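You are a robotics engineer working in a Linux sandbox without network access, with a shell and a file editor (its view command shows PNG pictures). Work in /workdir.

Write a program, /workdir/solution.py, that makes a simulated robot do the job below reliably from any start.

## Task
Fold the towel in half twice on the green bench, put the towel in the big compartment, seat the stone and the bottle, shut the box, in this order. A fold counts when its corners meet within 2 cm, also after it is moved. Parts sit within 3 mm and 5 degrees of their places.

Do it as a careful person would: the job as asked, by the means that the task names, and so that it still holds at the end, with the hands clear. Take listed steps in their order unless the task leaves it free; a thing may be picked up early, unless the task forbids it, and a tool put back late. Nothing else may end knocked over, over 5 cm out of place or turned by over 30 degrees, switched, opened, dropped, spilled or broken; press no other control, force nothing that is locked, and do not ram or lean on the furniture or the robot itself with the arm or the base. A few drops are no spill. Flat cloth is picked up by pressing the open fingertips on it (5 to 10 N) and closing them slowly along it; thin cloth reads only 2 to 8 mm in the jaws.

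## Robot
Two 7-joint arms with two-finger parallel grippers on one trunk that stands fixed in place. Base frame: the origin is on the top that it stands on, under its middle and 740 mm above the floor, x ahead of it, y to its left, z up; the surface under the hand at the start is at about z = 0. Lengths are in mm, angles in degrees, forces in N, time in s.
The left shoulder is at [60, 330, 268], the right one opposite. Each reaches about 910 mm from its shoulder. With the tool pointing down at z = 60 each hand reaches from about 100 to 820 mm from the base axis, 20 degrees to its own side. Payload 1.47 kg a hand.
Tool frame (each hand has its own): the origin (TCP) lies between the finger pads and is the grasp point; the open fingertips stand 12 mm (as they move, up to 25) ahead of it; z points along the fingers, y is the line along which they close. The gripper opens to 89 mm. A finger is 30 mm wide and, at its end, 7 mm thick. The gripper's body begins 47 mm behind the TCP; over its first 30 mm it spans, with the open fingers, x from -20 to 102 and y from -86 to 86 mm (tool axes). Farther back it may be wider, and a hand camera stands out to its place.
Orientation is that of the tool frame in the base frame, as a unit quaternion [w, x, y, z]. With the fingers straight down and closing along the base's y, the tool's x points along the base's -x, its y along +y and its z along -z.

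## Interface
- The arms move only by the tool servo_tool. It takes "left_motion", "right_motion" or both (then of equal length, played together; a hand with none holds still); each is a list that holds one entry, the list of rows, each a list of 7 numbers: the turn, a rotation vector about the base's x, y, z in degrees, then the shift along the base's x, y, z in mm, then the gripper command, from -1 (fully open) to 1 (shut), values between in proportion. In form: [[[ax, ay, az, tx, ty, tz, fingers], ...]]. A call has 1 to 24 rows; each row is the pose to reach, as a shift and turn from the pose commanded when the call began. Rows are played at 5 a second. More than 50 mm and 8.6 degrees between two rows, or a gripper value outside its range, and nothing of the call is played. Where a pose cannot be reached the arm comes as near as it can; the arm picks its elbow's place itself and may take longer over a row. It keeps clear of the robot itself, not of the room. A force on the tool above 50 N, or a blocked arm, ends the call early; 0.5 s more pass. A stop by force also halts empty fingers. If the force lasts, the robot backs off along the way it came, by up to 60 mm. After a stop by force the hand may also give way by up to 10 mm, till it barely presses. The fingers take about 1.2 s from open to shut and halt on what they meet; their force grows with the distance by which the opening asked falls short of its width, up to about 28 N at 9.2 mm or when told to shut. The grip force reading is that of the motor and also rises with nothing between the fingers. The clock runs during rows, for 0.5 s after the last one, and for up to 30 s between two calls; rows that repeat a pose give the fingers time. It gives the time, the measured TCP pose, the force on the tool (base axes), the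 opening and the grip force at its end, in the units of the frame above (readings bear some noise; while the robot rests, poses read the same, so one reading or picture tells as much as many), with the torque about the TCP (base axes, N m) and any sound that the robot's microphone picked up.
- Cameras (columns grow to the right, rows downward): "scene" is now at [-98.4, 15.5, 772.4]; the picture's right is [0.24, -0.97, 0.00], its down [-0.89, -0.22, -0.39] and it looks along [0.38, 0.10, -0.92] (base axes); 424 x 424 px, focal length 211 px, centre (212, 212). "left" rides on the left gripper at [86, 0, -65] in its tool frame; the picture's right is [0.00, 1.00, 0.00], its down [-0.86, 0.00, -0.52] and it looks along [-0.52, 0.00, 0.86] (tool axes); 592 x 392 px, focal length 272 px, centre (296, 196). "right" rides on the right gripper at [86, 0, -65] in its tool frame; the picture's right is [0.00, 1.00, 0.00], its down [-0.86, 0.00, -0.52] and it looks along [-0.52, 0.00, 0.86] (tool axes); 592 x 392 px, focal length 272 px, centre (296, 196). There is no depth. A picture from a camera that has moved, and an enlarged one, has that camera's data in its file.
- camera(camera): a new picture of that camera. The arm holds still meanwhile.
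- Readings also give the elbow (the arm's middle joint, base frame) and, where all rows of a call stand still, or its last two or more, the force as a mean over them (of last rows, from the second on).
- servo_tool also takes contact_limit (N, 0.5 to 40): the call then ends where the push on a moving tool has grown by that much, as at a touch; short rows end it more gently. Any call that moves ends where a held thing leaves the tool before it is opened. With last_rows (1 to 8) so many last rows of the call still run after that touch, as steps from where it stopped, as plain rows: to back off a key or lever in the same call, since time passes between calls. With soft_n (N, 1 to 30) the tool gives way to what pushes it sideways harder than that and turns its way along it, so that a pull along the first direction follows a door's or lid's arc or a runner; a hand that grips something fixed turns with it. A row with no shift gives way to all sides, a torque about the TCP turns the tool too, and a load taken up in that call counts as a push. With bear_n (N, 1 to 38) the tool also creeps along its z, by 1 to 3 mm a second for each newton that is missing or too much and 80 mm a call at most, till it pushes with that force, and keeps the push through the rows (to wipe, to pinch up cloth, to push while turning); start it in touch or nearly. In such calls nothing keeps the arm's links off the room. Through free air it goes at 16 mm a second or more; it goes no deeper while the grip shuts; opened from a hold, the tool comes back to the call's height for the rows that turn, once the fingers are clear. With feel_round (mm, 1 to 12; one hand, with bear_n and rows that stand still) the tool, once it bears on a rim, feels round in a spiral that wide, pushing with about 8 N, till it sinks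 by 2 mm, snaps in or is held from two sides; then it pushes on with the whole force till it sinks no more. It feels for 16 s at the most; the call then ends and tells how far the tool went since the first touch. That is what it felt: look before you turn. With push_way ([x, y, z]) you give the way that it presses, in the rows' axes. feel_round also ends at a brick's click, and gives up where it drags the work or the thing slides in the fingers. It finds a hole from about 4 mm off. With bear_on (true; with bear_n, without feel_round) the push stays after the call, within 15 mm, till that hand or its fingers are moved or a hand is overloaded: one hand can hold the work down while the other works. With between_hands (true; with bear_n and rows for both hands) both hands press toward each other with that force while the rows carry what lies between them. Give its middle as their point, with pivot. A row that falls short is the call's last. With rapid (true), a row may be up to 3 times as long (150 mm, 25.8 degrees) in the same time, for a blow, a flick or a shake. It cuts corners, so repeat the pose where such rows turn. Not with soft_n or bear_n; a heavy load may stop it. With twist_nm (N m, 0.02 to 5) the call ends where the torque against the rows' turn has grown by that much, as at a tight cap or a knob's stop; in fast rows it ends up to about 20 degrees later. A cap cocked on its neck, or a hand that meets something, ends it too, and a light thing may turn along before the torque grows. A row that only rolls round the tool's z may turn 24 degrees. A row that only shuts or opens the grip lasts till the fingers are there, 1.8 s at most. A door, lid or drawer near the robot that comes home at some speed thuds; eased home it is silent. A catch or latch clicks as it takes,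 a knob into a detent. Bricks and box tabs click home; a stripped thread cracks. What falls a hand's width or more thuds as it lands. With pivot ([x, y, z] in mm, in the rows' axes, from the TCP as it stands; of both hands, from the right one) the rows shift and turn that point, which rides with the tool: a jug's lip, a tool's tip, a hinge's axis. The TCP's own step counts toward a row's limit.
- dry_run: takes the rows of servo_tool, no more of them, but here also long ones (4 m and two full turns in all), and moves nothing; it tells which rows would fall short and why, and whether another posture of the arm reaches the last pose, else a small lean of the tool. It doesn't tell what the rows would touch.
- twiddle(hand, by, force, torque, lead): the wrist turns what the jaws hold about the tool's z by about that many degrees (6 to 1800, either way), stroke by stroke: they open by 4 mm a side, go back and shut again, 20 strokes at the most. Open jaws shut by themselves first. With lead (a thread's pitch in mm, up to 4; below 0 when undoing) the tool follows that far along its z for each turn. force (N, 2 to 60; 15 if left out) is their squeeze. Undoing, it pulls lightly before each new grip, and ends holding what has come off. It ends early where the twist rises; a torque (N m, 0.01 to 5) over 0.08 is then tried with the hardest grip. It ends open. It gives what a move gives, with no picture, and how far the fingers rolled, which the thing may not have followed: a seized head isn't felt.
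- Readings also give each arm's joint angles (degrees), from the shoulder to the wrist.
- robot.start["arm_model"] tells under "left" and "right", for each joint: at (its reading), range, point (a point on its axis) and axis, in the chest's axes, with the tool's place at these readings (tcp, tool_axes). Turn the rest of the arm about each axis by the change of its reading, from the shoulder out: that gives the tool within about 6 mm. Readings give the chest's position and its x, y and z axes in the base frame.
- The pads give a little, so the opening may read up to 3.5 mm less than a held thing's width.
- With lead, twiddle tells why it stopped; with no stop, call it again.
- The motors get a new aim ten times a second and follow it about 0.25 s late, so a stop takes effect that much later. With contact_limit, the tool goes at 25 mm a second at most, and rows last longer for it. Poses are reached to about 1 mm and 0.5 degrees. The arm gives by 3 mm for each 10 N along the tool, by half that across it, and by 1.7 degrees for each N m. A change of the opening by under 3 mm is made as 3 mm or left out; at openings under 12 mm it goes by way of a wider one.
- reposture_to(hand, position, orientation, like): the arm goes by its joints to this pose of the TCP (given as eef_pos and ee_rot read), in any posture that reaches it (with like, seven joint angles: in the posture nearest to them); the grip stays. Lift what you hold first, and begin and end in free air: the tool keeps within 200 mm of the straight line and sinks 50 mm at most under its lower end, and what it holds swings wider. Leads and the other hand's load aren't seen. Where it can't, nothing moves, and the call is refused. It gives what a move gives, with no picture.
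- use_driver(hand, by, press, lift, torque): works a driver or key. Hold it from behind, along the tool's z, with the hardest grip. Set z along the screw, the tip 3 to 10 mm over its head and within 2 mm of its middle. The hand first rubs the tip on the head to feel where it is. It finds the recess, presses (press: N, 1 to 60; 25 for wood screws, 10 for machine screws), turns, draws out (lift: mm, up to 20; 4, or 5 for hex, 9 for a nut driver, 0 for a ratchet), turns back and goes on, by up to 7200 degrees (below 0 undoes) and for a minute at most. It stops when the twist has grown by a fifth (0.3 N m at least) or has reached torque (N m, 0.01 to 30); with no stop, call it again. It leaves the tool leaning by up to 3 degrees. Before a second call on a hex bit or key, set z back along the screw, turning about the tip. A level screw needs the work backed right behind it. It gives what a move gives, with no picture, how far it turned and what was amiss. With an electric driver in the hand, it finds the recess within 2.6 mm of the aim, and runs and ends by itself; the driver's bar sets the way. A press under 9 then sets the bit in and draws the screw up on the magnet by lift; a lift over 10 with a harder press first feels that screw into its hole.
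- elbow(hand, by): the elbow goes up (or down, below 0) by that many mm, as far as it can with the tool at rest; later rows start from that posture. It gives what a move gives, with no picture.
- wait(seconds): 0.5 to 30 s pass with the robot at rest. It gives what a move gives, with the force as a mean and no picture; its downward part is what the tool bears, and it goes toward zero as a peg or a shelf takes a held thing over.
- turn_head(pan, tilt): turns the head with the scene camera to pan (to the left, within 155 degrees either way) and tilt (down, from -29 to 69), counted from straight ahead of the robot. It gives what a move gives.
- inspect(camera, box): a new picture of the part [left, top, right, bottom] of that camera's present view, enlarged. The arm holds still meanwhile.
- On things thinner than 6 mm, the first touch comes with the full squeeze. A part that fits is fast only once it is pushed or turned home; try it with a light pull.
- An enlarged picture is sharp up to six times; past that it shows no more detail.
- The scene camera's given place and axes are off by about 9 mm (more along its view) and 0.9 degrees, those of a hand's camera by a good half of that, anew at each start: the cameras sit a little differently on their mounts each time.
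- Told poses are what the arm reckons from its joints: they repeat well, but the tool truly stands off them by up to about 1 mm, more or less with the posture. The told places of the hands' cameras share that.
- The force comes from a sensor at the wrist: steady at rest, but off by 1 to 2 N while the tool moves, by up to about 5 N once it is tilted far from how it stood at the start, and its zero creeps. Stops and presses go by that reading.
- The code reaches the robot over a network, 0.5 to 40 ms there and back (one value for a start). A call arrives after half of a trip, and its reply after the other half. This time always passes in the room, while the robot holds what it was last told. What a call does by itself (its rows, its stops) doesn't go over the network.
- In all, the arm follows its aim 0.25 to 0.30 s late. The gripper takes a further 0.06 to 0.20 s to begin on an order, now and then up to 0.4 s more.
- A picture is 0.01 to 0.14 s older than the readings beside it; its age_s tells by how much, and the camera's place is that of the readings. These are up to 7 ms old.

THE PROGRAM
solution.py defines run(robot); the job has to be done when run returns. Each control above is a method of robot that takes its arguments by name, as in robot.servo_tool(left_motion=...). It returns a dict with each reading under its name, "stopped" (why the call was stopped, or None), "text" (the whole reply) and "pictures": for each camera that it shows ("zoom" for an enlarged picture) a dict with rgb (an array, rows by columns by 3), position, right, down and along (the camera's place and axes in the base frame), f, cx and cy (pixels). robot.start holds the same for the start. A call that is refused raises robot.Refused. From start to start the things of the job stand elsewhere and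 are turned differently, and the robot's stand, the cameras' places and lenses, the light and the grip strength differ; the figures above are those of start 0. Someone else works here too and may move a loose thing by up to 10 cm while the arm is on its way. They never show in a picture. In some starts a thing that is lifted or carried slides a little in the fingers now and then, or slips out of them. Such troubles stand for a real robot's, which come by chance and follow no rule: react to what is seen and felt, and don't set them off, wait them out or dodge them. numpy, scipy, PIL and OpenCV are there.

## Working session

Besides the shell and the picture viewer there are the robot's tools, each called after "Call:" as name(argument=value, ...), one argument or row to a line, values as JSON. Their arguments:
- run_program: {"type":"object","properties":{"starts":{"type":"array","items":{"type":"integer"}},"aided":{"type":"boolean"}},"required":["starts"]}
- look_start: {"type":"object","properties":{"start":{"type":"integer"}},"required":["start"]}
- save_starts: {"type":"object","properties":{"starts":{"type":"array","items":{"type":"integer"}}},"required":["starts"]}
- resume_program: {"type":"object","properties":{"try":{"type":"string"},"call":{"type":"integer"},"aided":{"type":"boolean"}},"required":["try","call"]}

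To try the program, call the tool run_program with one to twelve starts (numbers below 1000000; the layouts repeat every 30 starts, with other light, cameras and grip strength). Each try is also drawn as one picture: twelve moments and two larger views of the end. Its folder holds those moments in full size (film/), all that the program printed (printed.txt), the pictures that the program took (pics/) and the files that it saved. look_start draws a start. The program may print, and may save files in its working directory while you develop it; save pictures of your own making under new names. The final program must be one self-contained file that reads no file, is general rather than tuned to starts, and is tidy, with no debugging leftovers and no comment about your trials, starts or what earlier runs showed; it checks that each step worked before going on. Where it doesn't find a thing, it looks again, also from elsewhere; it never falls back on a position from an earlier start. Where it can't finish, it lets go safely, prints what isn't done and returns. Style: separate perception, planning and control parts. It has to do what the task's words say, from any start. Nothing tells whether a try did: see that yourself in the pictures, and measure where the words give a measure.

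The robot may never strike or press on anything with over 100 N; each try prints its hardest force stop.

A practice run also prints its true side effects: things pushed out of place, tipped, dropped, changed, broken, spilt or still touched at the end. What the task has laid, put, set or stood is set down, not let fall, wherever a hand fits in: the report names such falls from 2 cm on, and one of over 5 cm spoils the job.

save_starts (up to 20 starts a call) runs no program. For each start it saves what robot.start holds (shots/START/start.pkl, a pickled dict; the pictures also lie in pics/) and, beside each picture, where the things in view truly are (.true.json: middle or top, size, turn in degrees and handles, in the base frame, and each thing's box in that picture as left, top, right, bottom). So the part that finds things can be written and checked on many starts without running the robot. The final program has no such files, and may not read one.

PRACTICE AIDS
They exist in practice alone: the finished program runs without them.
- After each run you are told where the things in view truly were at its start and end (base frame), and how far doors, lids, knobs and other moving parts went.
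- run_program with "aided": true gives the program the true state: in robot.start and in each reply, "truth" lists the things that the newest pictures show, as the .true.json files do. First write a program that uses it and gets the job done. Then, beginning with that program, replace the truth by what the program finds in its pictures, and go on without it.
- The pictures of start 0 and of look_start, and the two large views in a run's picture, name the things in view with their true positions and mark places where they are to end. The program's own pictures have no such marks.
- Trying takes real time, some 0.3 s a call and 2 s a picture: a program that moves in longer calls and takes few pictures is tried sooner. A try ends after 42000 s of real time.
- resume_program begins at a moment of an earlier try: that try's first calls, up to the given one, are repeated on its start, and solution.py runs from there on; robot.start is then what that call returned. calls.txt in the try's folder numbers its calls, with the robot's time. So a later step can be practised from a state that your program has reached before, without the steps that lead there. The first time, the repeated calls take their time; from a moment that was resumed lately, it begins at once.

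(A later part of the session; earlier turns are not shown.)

View /workdir/dev/m.png

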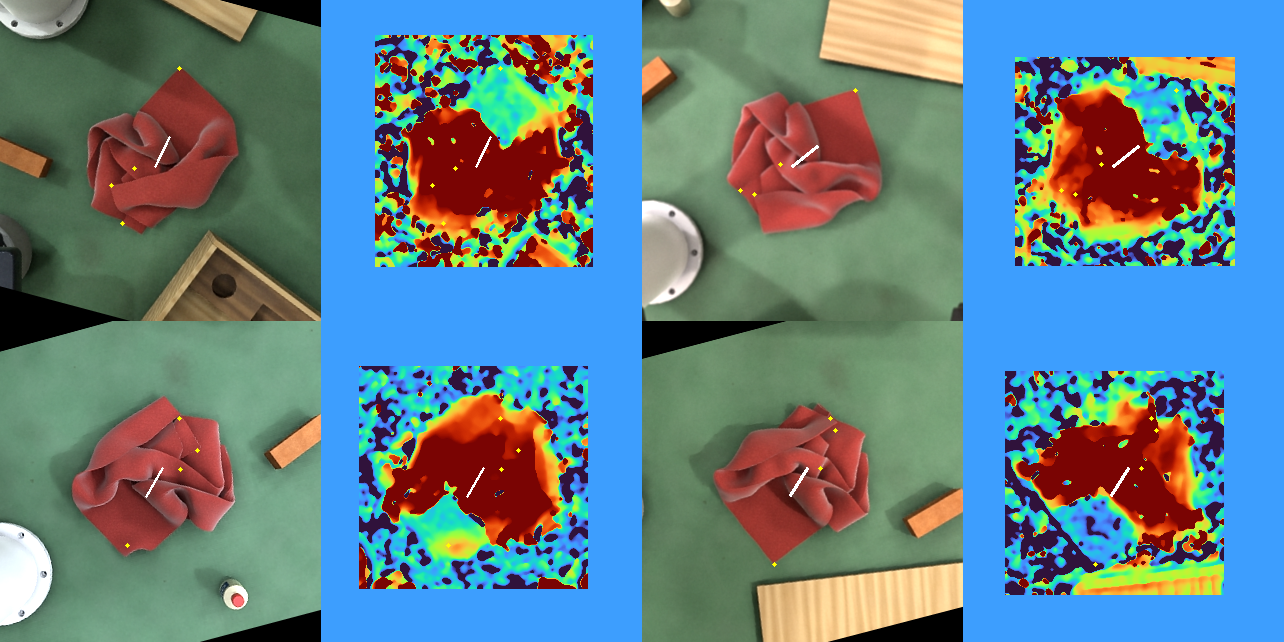

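```bash
cd /workdir && python3 - <<'EOF'
import sys; sys.path.insert(0,'/workdir/dev')
from ed import *
between('g_strokes.py','    def thick(*indices):','def folded_holds','''    def hem(index):
        """How likely the outline is an edge of the cloth's own there."""
        return towel.thinness(bite(index)) * (0.3 + 0.7 * towel.free.take(index, mode="wrap"))

    def tip(corner):
        """How likely a corner is one of the cloth's own."""
        thin = max(towel.thinness(placed(np.r_[corner.point, corner.inward], depth)) for depth in (26.0, 45.0))
        expected = any(norm(corner.point - tips[:2]) < 80 for tips in likely_tips)
        return 1 - (1 - np.sqrt(corner.merit) * (0.15 + 0.85 * thin)) * (0.7 if expected else 1.0)

    corners, room = sorted(towel.corners, key=tip)[-5:], int(CORNER_ROOM)
    holds = [Hold(spreading(0.0, 1), [bite(index)], 150 - 25 * hem(index)) for index in range(0, len(towel.outline), 30)]
    holds += [Hold(spreading(0.0, 1), [np.r_[point, facing]], 190.0) for point in towel.prism.lattice(40)
              if towel.depth_inside(point) > 25 for facing in (0, 45, 90, 135)]
    for corner, way in itertools.product(corners, (1, -1)):
        first, run = corner.index + way * room, towel.smooth_run(corner.index, way)
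        holds.append(Hold(spreading(0.0, 1), [bite(first)], 150 - 25 * (tip(corner) + hem(first))))
        for span in SPANS:
            steps = [step for step in range(int(span), int(span) + 60, 4) if span <= norm((bite(first + way * step) - bite(first))[:2]) < span + 25]
            for second in [first + way * step for step in steps[:1] + steps[1:][-1:]]:
                beyond = np.clip(abs(second - corner.index) + 20 - run, 0, 60)
                hope = hem(first) * hem(second) * (0.5 + 0.5 * tip(corner)) * (1 - beyond / 200)
                cost = 135 - 10 * (tip(corner) + hem(first) + hem(second)) - hope * (33 + 0.16 * span)
                holds.append(Hold(spreading(span, way), pair(first, second), cost))
    for start, end in itertools.permutations(corners, 2):
        chord, arc = end.point - start.point, (end.index - start.index) % len(towel.outline)
        skews = np.abs(wrap(np.array([start.inward - 45, end.inward - 135]) - heading(chord)))
        if 200 < norm(chord) < TOWEL_SIDE + 12 and arc < 400 and skews.max() < 35:
            first, second = start.index + room, start.index + arc - room
            hope = np.sqrt(tip(start) * tip(end) * hem(first) * hem(second))
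            holds.append(Hold(HALVE, pair(first, second), 120 * (1 - hope) + 0.1 * (TOWEL_SIDE - norm(chord)) + 0.2 * skews.sum()))
    return holds


''')
EOF
python3 dev/build.py && cd dev && python3 -m cProfile -s cumtime p2.py | head -45 | cut -c1-230
```

```text
0 91 0.9 0.2 44.4 spread0:106 r-1/0 ['spread0:106 r+1/0', 'spread0:106 r+1/0', 'spread0:121 l-1/0', 'spread0:130 r-1/0'] [(0.0, 100), (0.0, 100), (88.0, 114), (88.0, 114), (88.0, 115)]
1 90 0.8 0.2 43.8 spread0:105 l-1/0 ['spread0:106 r+1/0', 'spread0:106 r-1/0', 'spread0:106 r+1/0', 'spread0:106 r-1/0'] [(0.0, 101), (0.0, 101), (88.0, 112), (88.0, 114), (88.0, 115)]
2 96 0.8 0.2 26.0 spread88:145 r+1/12,l-1/12 ['shift0:130 l-1/0', 'shift0:130 l+1/0', 'spread88:146 r+1/12,l-1/12', 'spread88:147 r+1/12,l-1/12'] [(0.0, 113), (88.0, 119), (88.0, 119), (0.0, 122), (88.0, 123)]
5 94 0.9 0.2 42.5 spread0:105 l-1/0 ['spread0:105 l-1/0', 'spread0:105 r+1/0', 'spread0:105 r-1/0', 'spread0:105 r-1/0'] [(0.0, 101), (0.0, 101), (88.0, 112), (88.0, 112), (88.0, 115)]
         56031250 function calls (56012321 primitive calls) in 185.802 seconds

   Ordered by: cumulative time

   ncalls  tottime  percall  cumtime  percall filename:lineno(function)
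    541/1    0.012    0.000  185.847  185.847 {built-in method builtins.exec}
        1    0.007    0.007  185.847  185.847 p2.py:1(<module>)
       23    0.005    0.000  180.445    7.845 lib.py:1654(courses)
    83/82    0.000    0.000  156.690    1.911 {built-in method builtins.next}
     2026    1.176    0.001  149.915    0.074 lib.py:1431(poise)
  564/252    0.128    0.000  144.371    0.573 lib.py:1574(_taking)
  554/274    0.046    0.000  129.375    0.472 lib.py:1550(_workable)
    67/37    0.004    0.000  123.623    3.341 lib.py:1590(_costs)
     22/7    0.100    0.005  115.817   16.545 lib.py:1535(_free_frames)
    11394    0.785    0.000   90.560    0.008 lib.py:1415(arm_margin)
      798    0.008    0.000   62.832    0.079 lib.py:1564(_poise_at)
    22788    5.998    0.000   48.030    0.002 lib.py:927(things_gap)
    15740   12.020    0.001   42.435    0.003 lib.py:854(upright_posture)
    56035   14.158    0.000   38.940    0.001 lib.py:166(distance)
       22    0.000    0.000   34.561    1.571 lib.py:1624(_course)
       22    0.020    0.001   34.516    1.569 lib.py:1597(onward)
   109896   12.294    0.000   27.729    0.000 lib.py:836(arm_chain)
      302    0.012    0.000   26.623    0.088 lib.py:1483(way_margin)
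    11394    9.007    0.001   24.961    0.002 lib.py:908(room_gap)
      341    1.736    0.005   23.089    0.068 lib.py:881(follow)
     2328    0.053    0.000   22.890    0.010 lib.py:1425(pair_margin)
    56106   16.379    0.000   18.558    0.000 lib.py:155(inward)
  1810820   17.204    0.000   17.204    0.000 {method 'reduce' of 'numpy.ufunc' objects}
  1279462   15.237    0.000   16.585    0.000 lib.py:81(turn)
    16050    7.702    0.000   15.647    0.001 lib.py:849(arm_spheres)
     2328    5.640    0.002   15.266    0.007 lib.py:901(arms_gap)
   841206    5.068    0.000   14.085    0.000 _linalg.py:2623(norm)
   604223    0.739    0.000   12.272    0.000 lib.py:42(norm)
       44    0.002    0.000   11.258    0.256 lib.py:1569(_passing)
      176    0.002    0.000   11.250    0.064 lib.py:1571(<genexpr>)
  1257465    9.174    0.000   10.674    0.000 shape_base.py:380(stack)
    11394    1.985    0.000   10.234    0.001 lib.py:826(gripper_points)
     4656    0.011    0.000    7.569    0.002 lib.py:1040(resting_posture)
     4656    0.079    0.000    7.558    0.002 lib.py:1002(tucked_posture)
     6984    0.017    0.000    7.334    0.001 lib.py:902(<genexpr>)
   485914    0.395    0.000    6.276    0.000 {method 'clip' of 'numpy.ndarray' objects}
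```

```bash
cd /workdir && python3 dev/build.py dev/tail.py dev/cloth.py && python3 dev/chk.py
```

```text
(no output)
```

Call:
run_program(
  starts=[0,2,3,5,8,12,15,17],
  aided=true,
)

```text
start 0: the program ran to its end; ended at 685 s after 323 calls; force stops 0; side effects: none; picture: runs/093_start0/film.png
truly, at the start (base frame, mm): towel middle [200.0, 112.0, 16.0], its own corners [[180.0, 106.0, 1.0], [164.0, 37.0, 12.0], [151.0, 84.0, 24.0], [236.0, 231.0, 1.0]], 26% lying open; green bench top [274.0, 112.0, 0.0], turned -90.0 degrees; big compartment top [255.0, -162.0, 6.0], turned -37.0 degrees; cleaning kit box middle [273.0, -138.0, 31.0], turned -37.0 degrees; oilstone middle [38.0, 120.0, 13.0], turned 157.0 degrees; dropper bottle middle [71.0, 542.0, 23.0], turned 163.0 degrees; kit box lid middle [284.0, 424.0, 20.0], turned -29.0 degrees
truly, at the end (base frame, mm): towel middle [291.0, 243.0, 13.0], its own corners [[336.0, 412.0, 1.0], [294.0, 245.0, 9.0], [251.0, 68.0, 3.0], [396.0, 282.0, 1.0]], 46% lying open; green bench top [274.0, 112.0, 0.0], turned -90.0 degrees; big compartment top [256.0, -163.0, 6.0], turned -37.0 degrees; cleaning kit box middle [274.0, -139.0, 31.0], turned -37.0 degrees; oilstone middle [38.0, 120.0, 13.0], turned 157.0 degrees; dropper bottle middle [71.0, 542.0, 23.0], turned 163.0 degrees; kit box lid middle [459.0, 580.0, 20.0], turned -90.0 degrees; red plug middle [93.0, -855.0, 7.0], turned 0.0 degrees
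DONE spread0 spread200 shift spread88 spread145 spread88 spread88 spread0

start 2: the program ran to its end; ended at 718 s after 384 calls; force stops 0; side effects: none; picture: runs/093_start2/film.png
truly, at the start (base frame, mm): towel middle [263.0, -210.0, 16.0], its own corners [[285.0, -199.0, 1.0], [306.0, -176.0, 23.0], [284.0, -136.0, 14.0], [218.0, -295.0, 1.0]], 28% lying open; green bench top [126.0, -187.0, 0.0], turned 89.0 degrees; big compartment top [328.0, 191.0, 6.0], turned 164.0 degrees; cleaning kit box middle [320.0, 162.0, 31.0], turned 164.0 degrees; oilstone middle [425.0, -170.0, 13.0], turned -143.0 degrees; dropper bottle middle [346.0, -352.0, 23.0], turned -98.0 degrees; kit box lid middle [41.0, -532.0, 20.0], turned 89.0 degrees
truly, at the end (base frame, mm): towel middle [316.0, -141.0, 8.0], its own corners [[250.0, -75.0, 10.0], [272.0, -46.0, 21.0], [252.0, -83.0, 20.0], [253.0, -66.0, 9.0]], 26% lying open; green bench top [126.0, -187.0, 0.0], turned 89.0 degrees; big compartment top [328.0, 191.0, 6.0], turned 164.0 degrees; cleaning kit box middle [320.0, 162.0, 31.0], turned 164.0 degrees; oilstone middle [296.0, -641.0, 13.0], turned 172.0 degrees; dropper bottle middle [368.0, -537.0, 23.0], turned 127.0 degrees; kit box lid middle [41.0, -532.0, 20.0], turned 89.0 degrees
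DONE shift spread0 spread88 spread0 shift out of reach halve 12 an edge of the towel is not wh

start 3: the program ran to its end; ended at 174 s after 91 calls; force stops 0; side effects: shop towel is still touched; picture: runs/093_start3/film.png
truly, at the start (base frame, mm): towel middle [317.0, -187.0, 16.0], its own corners [[339.0, -185.0, 1.0], [356.0, -121.0, 7.0], [337.0, -122.0, 7.0], [261.0, -284.0, 1.0]], 29% lying open; green bench top [196.0, -212.0, 0.0], turned 95.0 degrees; big compartment top [252.0, 51.0, 6.0], turned -15.0 degrees; cleaning kit box middle [260.0, 81.0, 31.0], turned -15.0 degrees; oilstone middle [355.0, -324.0, 13.0], turned -89.0 degrees; dropper bottle middle [453.0, -502.0, 23.0], turned -139.0 degrees; kit box lid middle [170.0, -620.0, 20.0], turned -135.0 degrees
truly, at the end (base frame, mm): towel middle [346.0, -145.0, 9.0], its own corners [[412.0, -201.0, 1.0], [531.0, -127.0, 1.0], [321.0, -149.0, 1.0], [183.0, -248.0, 1.0]], 48% lying open; green bench top [196.0, -212.0, 0.0], turned 95.0 degrees; big compartment top [252.0, 51.0, 6.0], turned -15.0 degrees; cleaning kit box middle [260.0, 81.0, 31.0], turned -15.0 degrees; oilstone middle [459.0, -669.0, 13.0], turned 91.0 degrees; dropper bottle middle [453.0, -502.0, 23.0], turned -139.0 degrees; kit box lid middle [170.0, -620.0, 20.0], turned -135.0 degrees
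DONE out of reach out of reach out of reach out of reach out of reach out of reach out of reach out of reach out of reach

start 5: the program ran to its end; ended at 1379 s after 709 calls; force stops 0; side effects: none; picture: runs/093_start5/film.png
truly, at the start (base frame, mm): towel middle [252.0, 42.0, 18.0], its own corners [[270.0, 50.0, 1.0], [282.0, 113.0, 26.0], [289.0, 98.0, 42.0], [212.0, -70.0, 1.0]], 26% lying open; green bench top [150.0, 38.0, 0.0], turned 96.0 degrees; big compartment top [295.0, 355.0, 6.0], turned -2.0 degrees; cleaning kit box middle [296.0, 386.0, 31.0], turned -2.0 degrees; oilstone middle [411.0, -6.0, 13.0], turned 30.0 degrees; dropper bottle middle [412.0, -352.0, 23.0], turned 126.0 degrees; kit box lid middle [335.0, -181.0, 20.0], turned 96.0 degrees
truly, at the end (base frame, mm): towel middle [342.0, -18.0, 7.0], its own corners [[418.0, 16.0, 52.0], [427.0, 18.0, 43.0], [421.0, 14.0, 2.0], [428.0, 23.0, 3.0]], 26% lying open; green bench top [150.0, 38.0, 0.0], turned 96.0 degrees; big compartment top [295.0, 363.0, 6.0], turned -1.0 degrees; cleaning kit box middle [295.0, 394.0, 31.0], turned -1.0 degrees; oilstone middle [-118.0, 534.0, 13.0], turned 165.0 degrees; kit box lid middle [330.0, -416.0, 45.0], turned -84.0 degrees
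DONE spread0 out of reach spread0 shift spread200 spread145 halve 11 flip 12

start 8: the program ran to its end; ended at 682 s after 366 calls; force stops 0; side effects: none; picture: runs/093_start8/film.png
truly, at the start (base frame, mm): towel middle [220.0, -145.0, 15.0], its own corners [[241.0, -145.0, 1.0], [281.0, -96.0, 4.0], [270.0, -136.0, 23.0], [138.0, -231.0, 1.0]], 28% lying open; green bench top [175.0, -183.0, 0.0], turned 95.0 degrees; big compartment top [188.0, 89.0, 6.0], turned 7.0 degrees; cleaning kit box middle [184.0, 120.0, 31.0], turned 7.0 degrees; oilstone middle [387.0, -29.0, 13.0], turned -171.0 degrees; dropper bottle middle [503.0, -595.0, 23.0], turned -45.0 degrees; kit box lid middle [301.0, -436.0, 20.0], turned 86.0 degrees
truly, at the end (base frame, mm): towel middle [411.0, -113.0, 11.0], its own corners [[327.0, -19.0, 3.0], [463.0, -143.0, 2.0], [548.0, -169.0, -19.0], [369.0, -88.0, 22.0]], 34% lying open; green bench top [175.0, -183.0, 0.0], turned 95.0 degrees; big compartment top [187.0, 94.0, 6.0], turned 7.0 degrees; cleaning kit box middle [183.0, 124.0, 31.0], turned 7.0 degrees; dropper bottle middle [503.0, -595.0, 23.0], turned -45.0 degrees; kit box lid middle [330.0, -588.0, 20.0], turned 101.0 degrees
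DONE shift spread0 spread88 spread200 shift halve 11 flip 97 spread88

start 12: the program ran to its end; ended at 705 s after 377 calls; force stops 0; side effects: none; picture: runs/093_start12/film.png
truly, at the start (base frame, mm): towel middle [312.0, -173.0, 17.0], its own corners [[333.0, -167.0, 1.0], [371.0, -119.0, 12.0], [370.0, -162.0, 26.0], [246.0, -274.0, 1.0]], 27% lying open; green bench top [161.0, -174.0, 0.0], turned 87.0 degrees; big compartment top [312.0, 158.0, 6.0], turned -18.0 degrees; cleaning kit box middle [322.0, 188.0, 31.0], turned -18.0 degrees; oilstone middle [182.0, -347.0, 13.0], turned 22.0 degrees; dropper bottle middle [434.0, -297.0, 23.0], turned -116.0 degrees; kit box lid middle [151.0, -562.0, 20.0], turned -164.0 degrees
truly, at the end (base frame, mm): towel middle [298.0, 160.0, 16.0], its own corners [[400.0, 185.0, 19.0], [396.0, 199.0, 9.0], [392.0, 201.0, 9.0], [356.0, 109.0, 8.0]], 26% lying open; green bench top [161.0, -174.0, 0.0], turned 87.0 degrees; big compartment top [312.0, 158.0, 6.0], turned -18.0 degrees; cleaning kit box middle [322.0, 188.0, 31.0], turned -18.0 degrees; oilstone middle [-73.0, -609.0, 13.0], turned -23.0 degrees; dropper bottle middle [384.0, -530.0, 23.0], turned 155.0 degrees; kit box lid middle [151.0, -562.0, 20.0], turned -164.0 degrees
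DONE spread0 out of reach shift spread88 halve 11 shift flip 11 stow 99

start 15: the program ran to its end; ended at 684 s after 372 calls; force stops 0; side effects: none; picture: runs/093_start15/film.png
truly, at the start (base frame, mm): towel middle [230.0, -130.0, 16.0], its own corners [[249.0, -126.0, 1.0], [281.0, -99.0, 27.0], [282.0, -97.0, 27.0], [157.0, -223.0, 1.0]], 26% lying open; green bench top [156.0, -174.0, 0.0], turned 96.0 degrees; big compartment top [244.0, 143.0, 6.0], turned 128.0 degrees; cleaning kit box middle [220.0, 124.0, 31.0], turned 128.0 degrees; oilstone middle [446.0, -339.0, 13.0], turned -32.0 degrees; dropper bottle middle [192.0, -363.0, 23.0], turned 122.0 degrees; kit box lid middle [327.0, -545.0, 20.0], turned 85.0 degrees
truly, at the end (base frame, mm): towel middle [329.0, -241.0, 11.0], its own corners [[183.0, -111.0, 1.0], [389.0, -270.0, 1.0], [472.0, -373.0, 16.0], [351.0, -169.0, 1.0]], 39% lying open; green bench top [156.0, -174.0, 0.0], turned 96.0 degrees; big compartment top [244.0, 143.0, 6.0], turned 128.0 degrees; cleaning kit box middle [220.0, 124.0, 31.0], turned 128.0 degrees; oilstone middle [-14.0, -644.0, 13.0], turned -76.0 degrees; kit box lid middle [158.0, -572.0, 49.0], turned -127.0 degrees
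DONE out of reach spread0 spread0 halve 61 spread200 spread0 shift spread0

start 17: the program ran to its end; ended at 636 s after 364 calls; force stops 0; side effects: none; picture: runs/093_start17/film.png
truly, at the start (base frame, mm): towel middle [211.0, 126.0, 17.0], its own corners [[190.0, 114.0, 1.0], [176.0, 45.0, 30.0], [179.0, 72.0, 34.0], [273.0, 227.0, 1.0]], 26% lying open; green bench top [295.0, 84.0, 0.0], turned -93.0 degrees; big compartment top [229.0, -147.0, 6.0], turned -83.0 degrees; cleaning kit box middle [260.0, -143.0, 31.0], turned -83.0 degrees; oilstone middle [175.0, 242.0, 13.0], turned -33.0 degrees; dropper bottle middle [52.0, 232.0, 23.0], turned 127.0 degrees; kit box lid middle [367.0, 524.0, 20.0], turned 83.0 degrees
truly, at the end (base frame, mm): towel middle [225.0, -161.0, 15.0], its own corners [[295.0, -203.0, 29.0], [288.0, -202.0, 7.0], [292.0, -197.0, 8.0], [282.0, -193.0, 7.0]], 24% lying open; green bench top [295.0, 84.0, 0.0], turned -93.0 degrees; big compartment top [229.0, -147.0, 6.0], turned -83.0 degrees; cleaning kit box middle [260.0, -143.0, 31.0], turned -83.0 degrees; dropper bottle middle [52.0, 232.0, 23.0], turned 127.0 degrees; kit box lid middle [394.0, -351.0, 20.0], turned 113.0 degrees
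DONE spread0 spread0 out of reach halve 5 flip 13 stow 16
```

```bash
cd /workdir; for s in 2 3 5 12 15 17; do echo "== $s"; grep -B3 -A1 "TROUBLE out of reach" runs/093_start$s/log.txt | cut -c1-330 | head -14; done
```

```text
== 2
[274 540s] bitten [(2.4, 22.7), (2.4, 23.3)]
[277 548s] span 171.58
[281 558s] TEXT left hand out of reach, approached as far as the arm can: row 1 (row 1: the arm would meet the other arm; short by 5.0 mm and 0.0 degrees)
[281 559s] TROUBLE out of reach
[283 562s] TROUBLE no clear way for the right arm
== 3
[77 154s] bitten [(2.9, 5.4)]
[78 158s] span 0.0
[82 166s] TEXT left hand out of reach, approached as far as the arm can: row 4 (row 4: the arm would meet the other arm; short by 7.0 mm and 0.0 degrees)
[82 167s] TROUBLE out of reach
[83 167s] TEXT left hand out of reach, approached as far as the arm can: row 1 (row 1: the arm would meet the other arm; short by 18.0 mm and 0.0 degrees)
[83 168s] TROUBLE out of reach
[84 168s] TEXT left hand out of reach, approached as far as the arm can: row 1 (row 1: the arm would meet the other arm; short by 33.0 mm and 0.0 degrees)
[84 168s] TROUBLE out of reach
[85 168s] TEXT left hand out of reach, approached as far as the arm can: row 1 (row 1: the arm would meet the other arm; short by 33.0 mm and 0.0 degrees)
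[85 169s] TROUBLE out of reach
[86 169s] TEXT left hand out of reach, approached as far as the arm can: row 1 (row 1: the arm would meet the other arm; short by 33.0 mm and 0.0 degrees)
[86 170s] TROUBLE out of reach
[87 170s] TEXT left hand out of reach, approached as far as the arm can: row 1 (row 1: the arm would meet the other arm; short by 33.0 mm and 0.0 degrees)
[87 171s] TROUBLE out of reach
== 5
[129 290s] span 171.53
[131 301s] TEXT left hand out of reach, approached as far as the arm can: row 21 (row 21: the arm would meet the robot's body; short by 12.0 mm and 0.0 degrees)
[133 306s] TEXT left hand out of reach, approached as far as the arm can: row 2 (row 2: the arm would meet the robot's body; short by 8.0 mm and 0.0 degrees)
[133 308s] TROUBLE out of reach
[135 309s] TEXT left hand out of reach, approached as far as the arm can: row 1 (row 1: the arm would meet the robot's body; short by 40.0 mm and 0.0 degrees)
[135 310s] TROUBLE out of reach
[137 310s] TROUBLE a posture was refused: it found no way there; nothing moved
== 12
[133 273s] bitten [(2.5, 28.5), (3.1, 3.4)]
[136 279s] span 151.41
[140 311s] TEXT left hand out of reach, approached as far as the arm can: row 2 (row 2: the arm would meet the robot's body; short by 3.0 mm and 0.0 degrees)
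[140 313s] TROUBLE out of reach
[143 316s] TROUBLE a posture was refused: it found no way there; nothing moved
== 15
[46 72s] _choose -> (.,((left,[-79.9  16.1  -0.  117.2   0.   46.7 -12.7]))) cpu 19.7
[46 72s] COURSE Stroke(kind='spread', offsets=(0.0,), width=150.0, length=325.0) (Jaw(hand='left', side=-1, lean=0.0),) 113.68 [[150.0, -172.0, 23.0]] [ 132. -132.    0.]
[50 97s] TEXT left hand out of reach, approached as far as the arm can: row 1 (row 1: the arm would meet the other arm; short by 14.0 mm and 1.0 degrees)
[50 98s] TROUBLE out of reach
[67 120s] TOWEL seen  open 0.26 top 50.0 [[249, -126, 1], [281, -99, 27], [282, -97, 27], [157, -223, 1]] dist [2, 42, 44, 134, 175, 177]
== 17
[158 300s] bitten [(2.1, 21.1), (10.4, 21.3)]
[160 309s] span 0.0
[164 334s] TEXT right hand out of reach, approached as far as the arm can: row 4 (row 4: the arm is stretched; short by 7.0 mm and 0.0 degrees)
[164 336s] TROUBLE out of reach
[166 337s] TEXT right hand out of reach, approached as far as the arm can: row 1 (row 1: the arm is stretched; short by 31.0 mm and 0.0 degrees)
[166 338s] TROUBLE out of reach
[182 360s] TOWEL seen spread open 0.55 top 47.0 [[0, -96, 1], [107, -292, 17], [154, 7, 3], [-64, -103, 1]] dist [64, 186, 223, 244, 255, 303]
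```

```bash
cd /workdir && for s in 5 15; do echo "== $s"; grep -E "bench|plan_parking|TROUBLE|STOP|_choose" runs/093_start$s/log.txt | cut -c1-400 | head -50; done
```

```text
== 5
[33 61s] bench Rect(centre=array([148.8,  37. ]), yaw=96.48291254043579, size=(1186.104736328125, 693.2445068359375), height=0.0, rim=0.0) (array([-195.6,   -2.2]), array([1. , 0.1])) (stone@[434.  -10.8   0. ] 28.4,bottle@[ 428.5 -352.1    0. ] -46.0,lid@[ 334.7 -180.8    0. ] 96.6,box@[296.4 384.9   0. ] -1.6)
[48 106s] plan_parking -> carry left to [-117.   533.4    0. ] worth 83 cpu 0.1
[66 137s] _choose -> (.,((left,[-69.7  -7.   -0.  146.3   0.   40.8 -20.3]))) cpu 38.0
[98 228s] plan_parking -> carry right to [ 362.9 -356.5    0. ] worth -2 cpu 2.1
[114 252s] _choose -> (.,((left,[-74.2 -20.9  -0.  159.2   0.   41.7  94.9]),(right,[ 53.   18.    0.  112.4  11.9  62.3  34.6]))) cpu 30.9
[133 308s] TROUBLE out of reach
[135 310s] TROUBLE out of reach
[137 310s] TROUBLE a posture was refused: it found no way there; nothing moved
[198 428s] plan_parking -> None cpu 0.2
[198 428s] TROUBLE no hand gets at the bottle
[237 498s] plan_parking -> None cpu 0.2
[237 498s] TROUBLE no hand gets at the bottle
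[276 566s] plan_parking -> None cpu 0.2
[276 566s] TROUBLE no hand gets at the bottle
[315 636s] plan_parking -> None cpu 0.2
[315 636s] TROUBLE no hand gets at the bottle
[358 717s] plan_parking -> carry left to [ 93.6 522.2   0. ] worth 21 cpu 0.7
[412 811s] plan_parking -> None cpu 0.2
[412 811s] TROUBLE no hand gets at the bottle
[452 883s] plan_parking -> None cpu 0.5
[452 883s] TROUBLE no hand gets at the bottle
[452 883s] _choose -> (.,((left,[-64.4  29.6  -0.   96.7   0.   53.7 156.9]))) cpu 129.9
[484 948s] _choose -> (.,((right,[  40.1  -13.1    0.   152.3    0.    40.8 -131.9]))) cpu 23.3
[493 984s] STOP servo_tool stopped in row 4 (right hand): the held thing left the tool; the commanded pose is now the measured one
[507 997s] _choose -> (.,((right,[ 29.4 -14.    0.  153.2   0.   40.8 131.3]),(left,[-41.1   0.2  -0.  138.2   0.   41.7  35.4]))) cpu 19.4
[526 1063s] TROUBLE no clear way for the left arm
[543 1088s] _choose -> (.,((left,[-83.4 -35.2  -0.  169.    0.   46.2 139. ]),(right,[ 57.4 -14.1   0.  153.7  24.7  40.7  79.1]))) cpu 3.8
[578 1179s] _choose -> (.,((right,[ 31.3  -7.6   0.  146.9   0.   40.7 -56.6]),(left,[ -38.8    0.3   -0.   138.     0.    41.7 -128.8]))) cpu 3.8
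[634 1267s] plan_parking -> carry right to [ 330.3 -419.9    0. ] worth 7 cpu 1.4
[649 1288s] _choose -> (.,((left,[-67.9  28.3  -0.   98.7   0.   53.  -51.5]))) cpu 4.2
== 15
[32 51s] bench Rect(centre=array([ 153.3, -169.3]), yaw=96.21386861801147, size=(1186.5186767578125, 702.099609375), height=0.0, rim=0.0) (array([-195.6, -207.3]), array([1. , 0.1])) (stone@[ 454.1 -355.1    0. ] 148.2,box@[220.1 124.8   0. ] 127.9,lid@[ 326.9 -545.6    0. ] 85.1,bottle@[ 191.5 -364.3    0. ] 11.2)
[46 72s] _choose -> (.,((left,[-79.9  16.1  -0.  117.2   0.   46.7 -12.7]))) cpu 19.7
[50 98s] TROUBLE out of reach
[71 131s] plan_parking -> carry right to [ -13.6 -643.8    0. ] worth 94 cpu 0.5
[87 156s] _choose -> (.,((left,[-75.   21.1  -0.  109.9   0.   49.  -92.7]))) cpu 3.9
[120 228s] plan_parking -> carry right to [  78.6 -563.6    0. ] worth 52 cpu 0.3
[136 252s] _choose -> (.,((left,[-58.3  43.3  -0.   74.1   0.   62.6 -54.9]))) cpu 13.9
[167 304s] _choose -> (.,((right,[ -0.   -0.8  -0.  139.3   0.   41.5 -89.4]),(left,[ -52.7   29.3   -0.    97.1    0.    53.5 -161.1]))) cpu 13.8
[224 411s] _choose -> (.,((right,[  8.9 -12.2   0.  151.5   0.   40.7 -79.7]),(left,[ -55.    15.1   -0.   118.6    0.    46.3 -154.6]))) cpu 3.8
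[271 503s] plan_parking -> carry right to [ 157.4 -566.7    0. ] worth 39 cpu 1.6
[287 527s] _choose -> (.,((right,[ -16.1  -22.3   -0.   160.3    0.    42.  -139.2]))) cpu 8.0
[315 576s] _choose -> (.,((left,[-65.8  44.7  -0.   71.7   0.   63.6 -56. ]))) cpu 7.3
[326 604s] STOP servo_tool stopped in row 4 (left hand): the held thing left the tool; the commanded pose is now the measured one
[341 620s] _choose -> (.,((left,[-68.3  43.7  -0.   73.4   0.   62.9  32.4]))) cpu 4.3
```

```bash
cd /workdir && sed -n '78,86p' runs/093_start3/calls.txt | cut -c1-300; grep -E "COURSE|bench" runs/093_start3/log.txt | cut -c1-300; sed -n 1,36p src/e_arm.py; sed -n 98,135p src/e_arm.py; ls runs/093_start3/film | tail -3
```

```text
78 158.5 s servo_tool
79 159.3 s servo_tool
80 164.0 s servo_tool
81 165.6 s servo_tool
82 166.9 s servo_tool
83 167.7 s servo_tool
84 168.5 s servo_tool
85 169.2 s servo_tool
86 170.0 s servo_tool
[35 63s] bench Rect(centre=array([ 198.2, -222.1]), yaw=95.07325553894043, size=(1211.939697265625, 709.27880859375), height=0.0, rim=0.0) (array([-155. , -253.5]), array([1. , 0.1])) (stone@[ 360.4 -329.4    0. ] 90.7,bottle@[ 462.2 -510.6    0. ] -27.8,lid@[ 169.6 -621.1    0. ] 45.3,box@[260.3  8
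[67 130s] COURSE Stroke(kind='spread', offsets=(0.0,), width=150.0, length=325.0) (Jaw(hand='left', side=-1, lean=0.0),) 115.63 [[247.0, -233.0, 28.0]] [ 198. -198.   15.]


# ======================================================================================
# Planning: the arms and the room
# ======================================================================================

JOINT_SIGNS = {"left": np.array([-1, 1, -1, 1, -1, 1, -1]), "right": np.ones(7)}
JOINT_LOW = np.array([-175, -116, -175, -3, -175, -95, -175])
JOINT_HIGH = np.array([175, 118, 175, 181, 175, 178, 175])
LINKS = np.array([[0, 0, 0], [0, 0, 0], [52.5, 0, 293], [-77.5, 0, 342.5], [0, 0, 0], [-76, 0, 97], [0, 0, 150]])
# Spheres round the links: joint, place in that joint's axes, radius.
ARM_SPHERES = [(1, (0, 55, 0), 55), (1, (0, -55, 0), 55), (1, (0, 0, 100), 80), (1, (0, 0, 200), 58),
               (2, (52, 50, 293), 50), (2, (52, -50, 293), 50), (2, (15, 0, 260), 58),
               (3, (-77, 0, 60), 58), (3, (-77, 0, 150), 48), (3, (-77, 0, 240), 55),
               (5, (0, 35, 0), 44), (5, (0, -35, 0), 44), (5, (-76, 0, 0), 42), (5, (-76, 0, 60), 42),
               (6, (0, 14, 30), 40), (6, (0, -14, 30), 40), (6, (0, 25, 76), 29), (6, (0, -25, 76), 29),
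               (6, (-86, 0, 85), 22), (6, (42, 0, 53), 22), (6, (0, 0, 125), 20), (6, (0, 0, 158), 17)]
SPHERE_JOINTS = np.array([sphere[0] for sphere in ARM_SPHERES])
SPHERE_PLACES = np.array([sphere[1] for sphere in ARM_SPHERES], float)
SPHERE_RADII = np.array([sphere[2] for sphere in ARM_SPHERES], float)
WRIST_SPHERES = slice(9, 16)
# The fixed parts of the robot, as upright or leaning rods: foot, head, radius.
POSTS = [((60, 330, 0), (60, 330, 268), 50), ((60, -330, 0), (60, -330, 268), 50),
         ((0, 0, 0), (0, 0, 30), 46), ((0, 0, 60), (-162, 0, 730), 24)]


def gripper_points(opening):
    """Points on the skin of the fingers, their linkage, the gripper's body and its camera, in tool axes."""
    tip, half = tip_length(opening), opening / 2
    side = [(14, half + 6, tip), (15, half + 12.5, tip - 10), (15, half + 12.5, tip - 28), (15, half + 15, tip - 45),
            (12, half + 30, tip - 54), (12, 50 + 0.4 * opening, -38), (26, 50, -47), (26, 0, -47)]
    points = [(x * sx, y * sy, z) for x, y, z in side for sx in (-1, 0, 1) for sy in (-1, 1)]
    points += [(x, y, -49) for x in (70, 102) for y in (-16, 16)]
    return np.stack([np.stack(np.broadcast_arrays(*point, tip)[:3], -1) for point in points], -2)


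def joint_slack(joints):
    return np.nan_to_num(np.minimum(joints - JOINT_LOW, JOINT_HIGH - joints).min(-1), nan=-90.0)


def arms_gap(joints):
    left, right = (arm_spheres(hand, joints[hand]) for hand in HANDS)
    squares = (left ** 2).sum(-1)[..., None] + (right ** 2).sum(-1)[..., None, :] - 2 * left @ np.swapaxes(right, -1, -2)
    gaps = np.sqrt(np.abs(squares)) - (SPHERE_RADII[:, None] + SPHERE_RADII)
    return np.nan_to_num(gaps.min((-1, -2)), nan=-99.0)


def room_gap(hand, joints, walls):
    """Least distance of the arm from the walls (point, inward normal) and from the robot's fixed parts."""
    spheres = arm_spheres(hand, joints)
    gaps = [((spheres[..., :2] - point) @ normal - SPHERE_RADII).min(-1) for point, normal in walls]
    for foot, head, radius in POSTS:
        rod = np.subtract(head, foot)
        own = norm(np.subtract(head, SHOULDER[hand])) < 1
        chosen = SPHERE_JOINTS >= 5 if own else SPHERE_JOINTS >= 0
        offsets = spheres[..., chosen, :] - foot
        along = (offsets @ rod / (rod @ rod)).clip(0, 1)[..., None]
        gaps.append((norm(offsets - along * rod) - radius - SPHERE_RADII[chosen]).min(-1))
    return np.nan_to_num(np.min(gaps, axis=0), nan=-99.0)


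def reach_slack(joints):
    """How much farther the arm could stretch."""
    return np.nan_to_num(649.0 * (1 - np.cos(np.radians(joints[..., 3] - 22.9) / 2)) - 3.0, nan=-99.0)


def things_gap(pose, local_points, prisms):
    """Least distance from the prisms of points that ride with the tool."""
    points = pose.point[..., None, :] + local_points @ np.swapaxes(pose.axes, -1, -2)
    gap = np.full(points.shape[:-2], 999.0)
    for prism in prisms:
        gap = np.minimum(gap, np.maximum(prism.distance(points), points[..., 2] - prism.height).min(-1))
    return np.nan_to_num(gap, nan=-99.0)

09_144s.png
10_164s.png
11_174s.png
```

View /workdir/runs/093_start3/film.png

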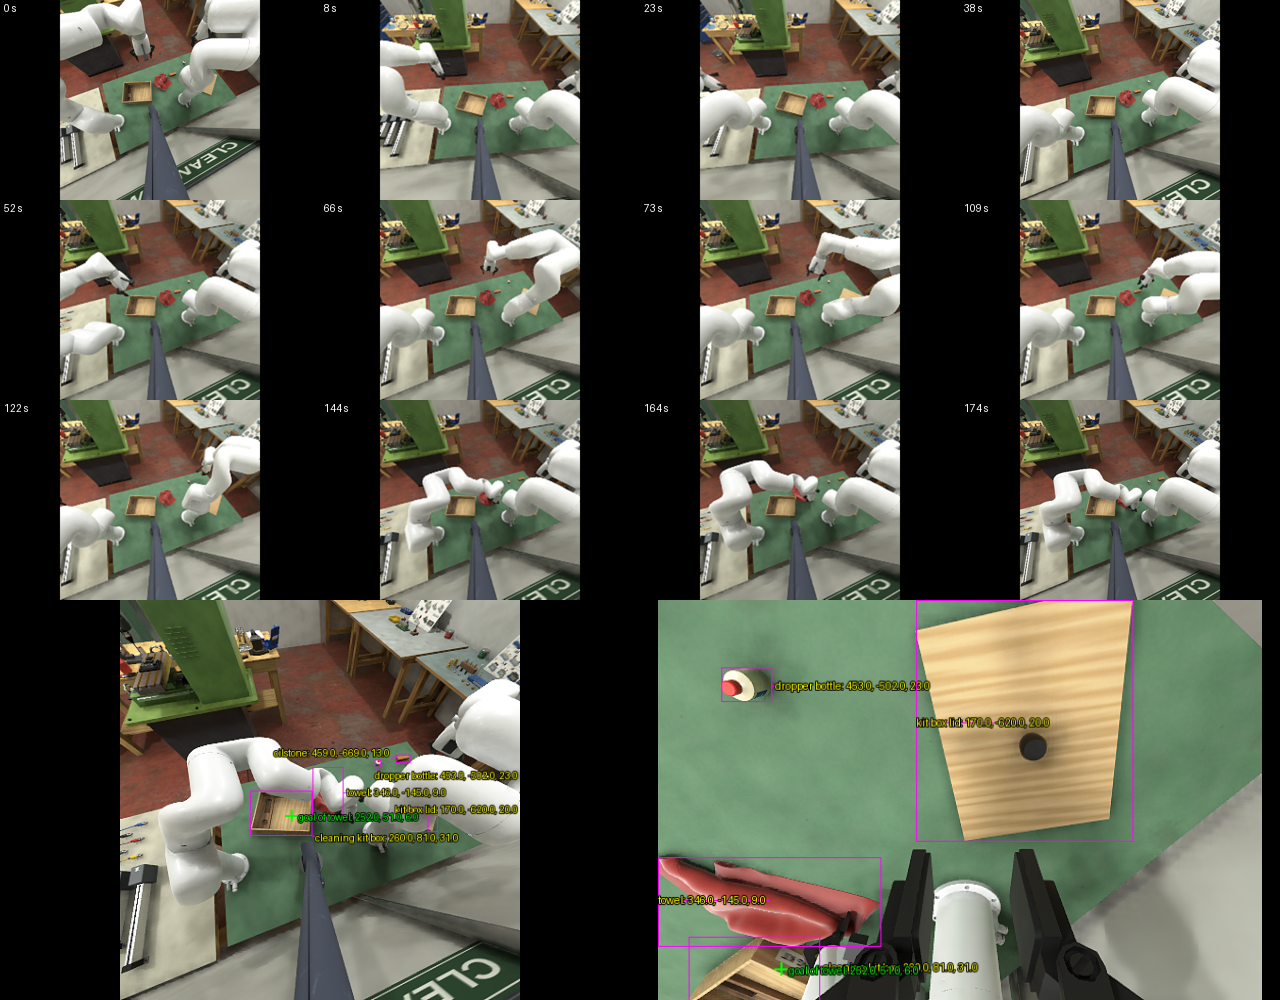

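```bash
cd /workdir/dev && cat > seen.py <<'EOF'
from views import *
import re, lib
lib.note=lambda *a:None
def state(r,n):
    st=pickle.load(open(f'/workdir/runs/{r}/s{n:03d}.pkl','rb')); b=Rect(**st['bench']); th={k:Thing(k,Pose(**p)) for k,p in st['things'].items()}
    pt,nr=st['wall']; room=Room(b,[(pt+20*nr,nr)],{k:t.prism for k,t in th.items()})
    s=st['stroke'] and (Stroke(**st['stroke'][0]),st['stroke'][1])
    return st,room,th,s
def V(r,ns): return [load(f'/workdir/runs/{r}/v{n:03d}.pkl') for n in ns]
def seen_states(r):
    L=open(f'/workdir/runs/{r}/log.txt').read().split('\n'); out=[]
    for f in sorted(glob.glob(f'/workdir/runs/{r}/s[0-9]*.pkl'),key=lambda f:int(os.path.basename(f)[1:-4])):
        n=int(os.path.basename(f)[1:-4]); st=pickle.load(open(f,'rb'))
        if 'views' not in st: continue
        i=[k for k,l in enumerate(L) if l.startswith(f'[{n} ') and 'seen' in l]
        nxt=None
        for l in L[i[0]+1:] if i else []:
            if ' seen' in l: break
            if 'COURSE' in l: nxt=l; break
        bites=eval(re.search(r'(\[\[.*\]\])',nxt)[1]) if nxt else []
        kind=re.search(r"kind='(\w+)'",nxt)[1]+' '+re.search(r"\) (\d+)\.\d+ \[\[",nxt)[1] if nxt else ''
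        out.append((n,st,bites,kind))
    return out
def top(v,c,half=230,cell=1.25,z=1.5):
    g=Grid(c,half,cell); im=np.ascontiguousarray(np.clip(g.show(v,v.rgb,z)*1.3,0,255).astype(np.uint8)[::-1]); H=im.shape[0]
    def P(p): q=g.cells(np.asarray(p,float)); q[...,1]=H-1-q[...,1]; return q.round().astype(np.int32) if q.ndim>1 else tuple(int(x) for x in q.round())
    return im,P
def hmap(R,c,half=200,cell=1.25,top=40):
    g=Grid(c,half,cell); h=R.at(g.points)[::-1]
    return np.ascontiguousarray(cv2.applyColorMap((np.sqrt(np.clip((h+1)/top,0,1))*255).astype(np.uint8),cv2.COLORMAP_TURBO)[...,::-1])
if __name__=='__main__':
  ims=[]; H='h' in sys.argv
  for r in [a for a in sys.argv[1:] if a!='h']:
    r,_,only=r.partition(':')
    for n,st,bites,kind in seen_states(r):
        if only and str(n) not in only.split(','): continue
        views=V(r,st['views'])
        try: T=Towel(views,Rect(**st['bench']))
        except Trouble: continue
        im,P=top(views[2],T.prism.centre,220,1.55); L=[im]
        if H:
            hm=hmap(T.relief,T.prism.centre,220,1.55); m=np.zeros(hm.shape[:2],np.uint8); cv2.fillPoly(m,[P(T.outline)],1); L.append(hm*m[...,None])
        for c in T.corners[:5]: cv2.circle(im,P(c.point),3,(0,255,255)); cv2.putText(im,f'{min(c.merit,.9):.1f}'[1:],P(c.point),0,0.4,(255,255,255))
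        for k in views[0].truth.get('towel',{}).get('own_corners',[]): cv2.circle(im,P(k),2,(255,255,0),-1)
        for b in bites: cv2.line(im,P(placed(np.array(b),-20)[:2]),P(placed(np.array(b),20)[:2]),(0,0,255),2)
        cv2.putText(im,f'{r[9:]}:{n} {kind}',(3,14),0,0.5,(255,255,0)); ims+=L
  save(ims,6)
EOF
python3 seen.py 093_start0 h
```

```text
(no output)
```

View /workdir/dev/m.png

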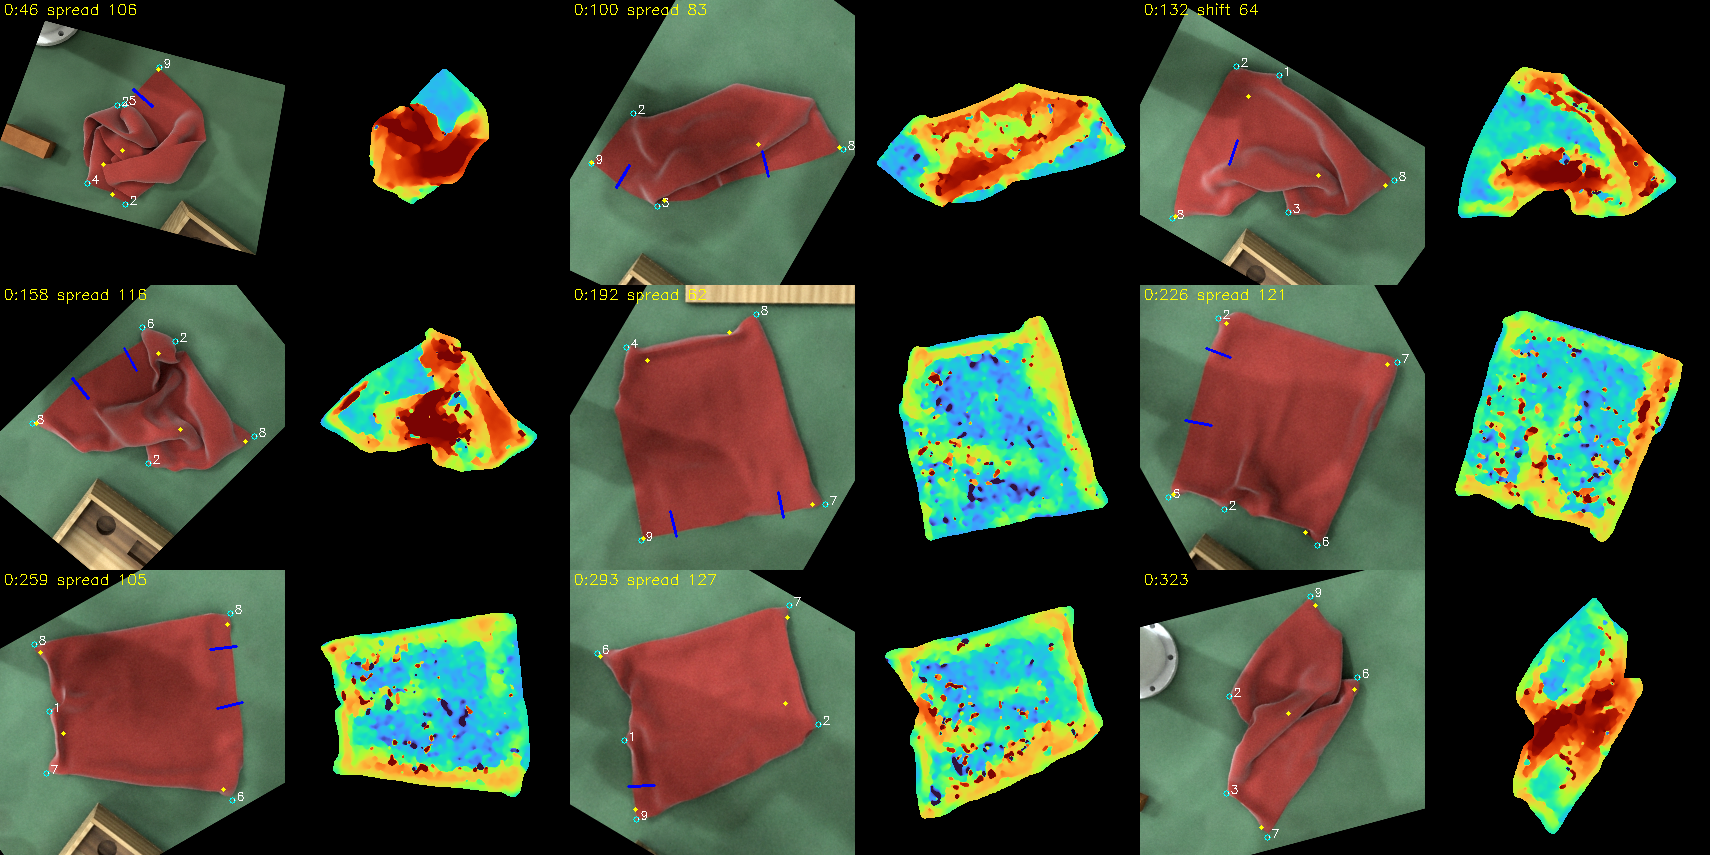

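```bash
cd /workdir/dev && grep -E "COURSE|span|bitten" ../runs/093_start0/log.txt | sed 's/Stroke(kind=//; s/Jaw(hand=//g' | cut -c1-250; python3 seen.py 093_start2 093_start5 093_start8 
```

```text
[66 133s] COURSE 'spread', offsets=(0.0,), width=150.0, length=325.0) ('right', side=-1, lean=0.0),) 106.17 [[212.0, 187.0, -43.0]] [ 528.  220. -165.]
[76 152s] bitten [(2.4, 27.6)]
[78 158s] span 0.0
[100 195s] COURSE 'spread', offsets=(100.0, -100.0), width=300.0, length=325.0) ('left', side=1, lean=0.0), 'right', side=-1, lean=0.0)) 83.79 [[242.0, 146.0, 60.0], [463.0, 166.0, 103.0]] [308.  66.  90.]
[110 232s] bitten [(2.4, 27.5), (2.4, 28.0)]
[112 238s] span 0.0
[132 279s] COURSE 'shift', offsets=(0.0,), width=300.0, length=300.0) ('right', side=-1, lean=0.0),) 64.76 [[251.0, 145.0, 70.0]] [310.7 145.   34.3]
[158 328s] COURSE 'spread', offsets=(69.0, -19.0), width=238.0, length=325.0) ('left', side=1, lean=12.0), 'right', side=-1, lean=12.0)) 116.88 [[323.0, 212.0, -60.0], [246.0, 166.0, -51.0]] [308. 396. -75.]
[168 355s] bitten [(2.4, 28.0), (2.4, 28.2)]
[171 362s] span 90.89
[192 394s] COURSE 'spread', offsets=(97.5, -47.5), width=295.0, length=325.0) ('left', side=1, lean=16.0), 'right', side=-1, lean=0.0)) 62.95 [[307.0, 139.0, 102.0], [473.0, 169.0, 101.0]] [374.  66.  75.]
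[202 425s] bitten [(2.4, 27.6), (2.4, 27.9)]
[204 431s] span 0.0
[226 473s] COURSE 'spread', offsets=(69.0, -19.0), width=238.0, length=325.0) ('left', side=1, lean=12.0), 'right', side=-1, lean=12.0)) 121.58 [[295.0, 306.0, -20.0], [264.0, 198.0, -11.0]] [220. 154.   0.]
[236 500s] bitten [(2.4, 27.8), (2.4, 28.2)]
[239 508s] span 108.88
[259 541s] COURSE 'spread', offsets=(19.0, -69.0), width=238.0, length=325.0) ('right', side=1, lean=24.0), 'left', side=-1, lean=0.0)) 105.32 [[477.0, 177.0, -168.0], [467.0, 266.0, -172.0]] [ 506.  264. -165.]
[270 579s] bitten [(2.4, 27.7), (5.3, 3.0)]
[273 585s] span 95.21
[293 624s] COURSE 'spread', offsets=(0.0,), width=150.0, length=325.0) ('right', side=1, lean=0.0),) 127.87 [[280.0, 110.0, 2.0]] [242. 110.  60.]
[303 653s] bitten [(2.4, 27.5)]
[304 658s] span 0.0
```

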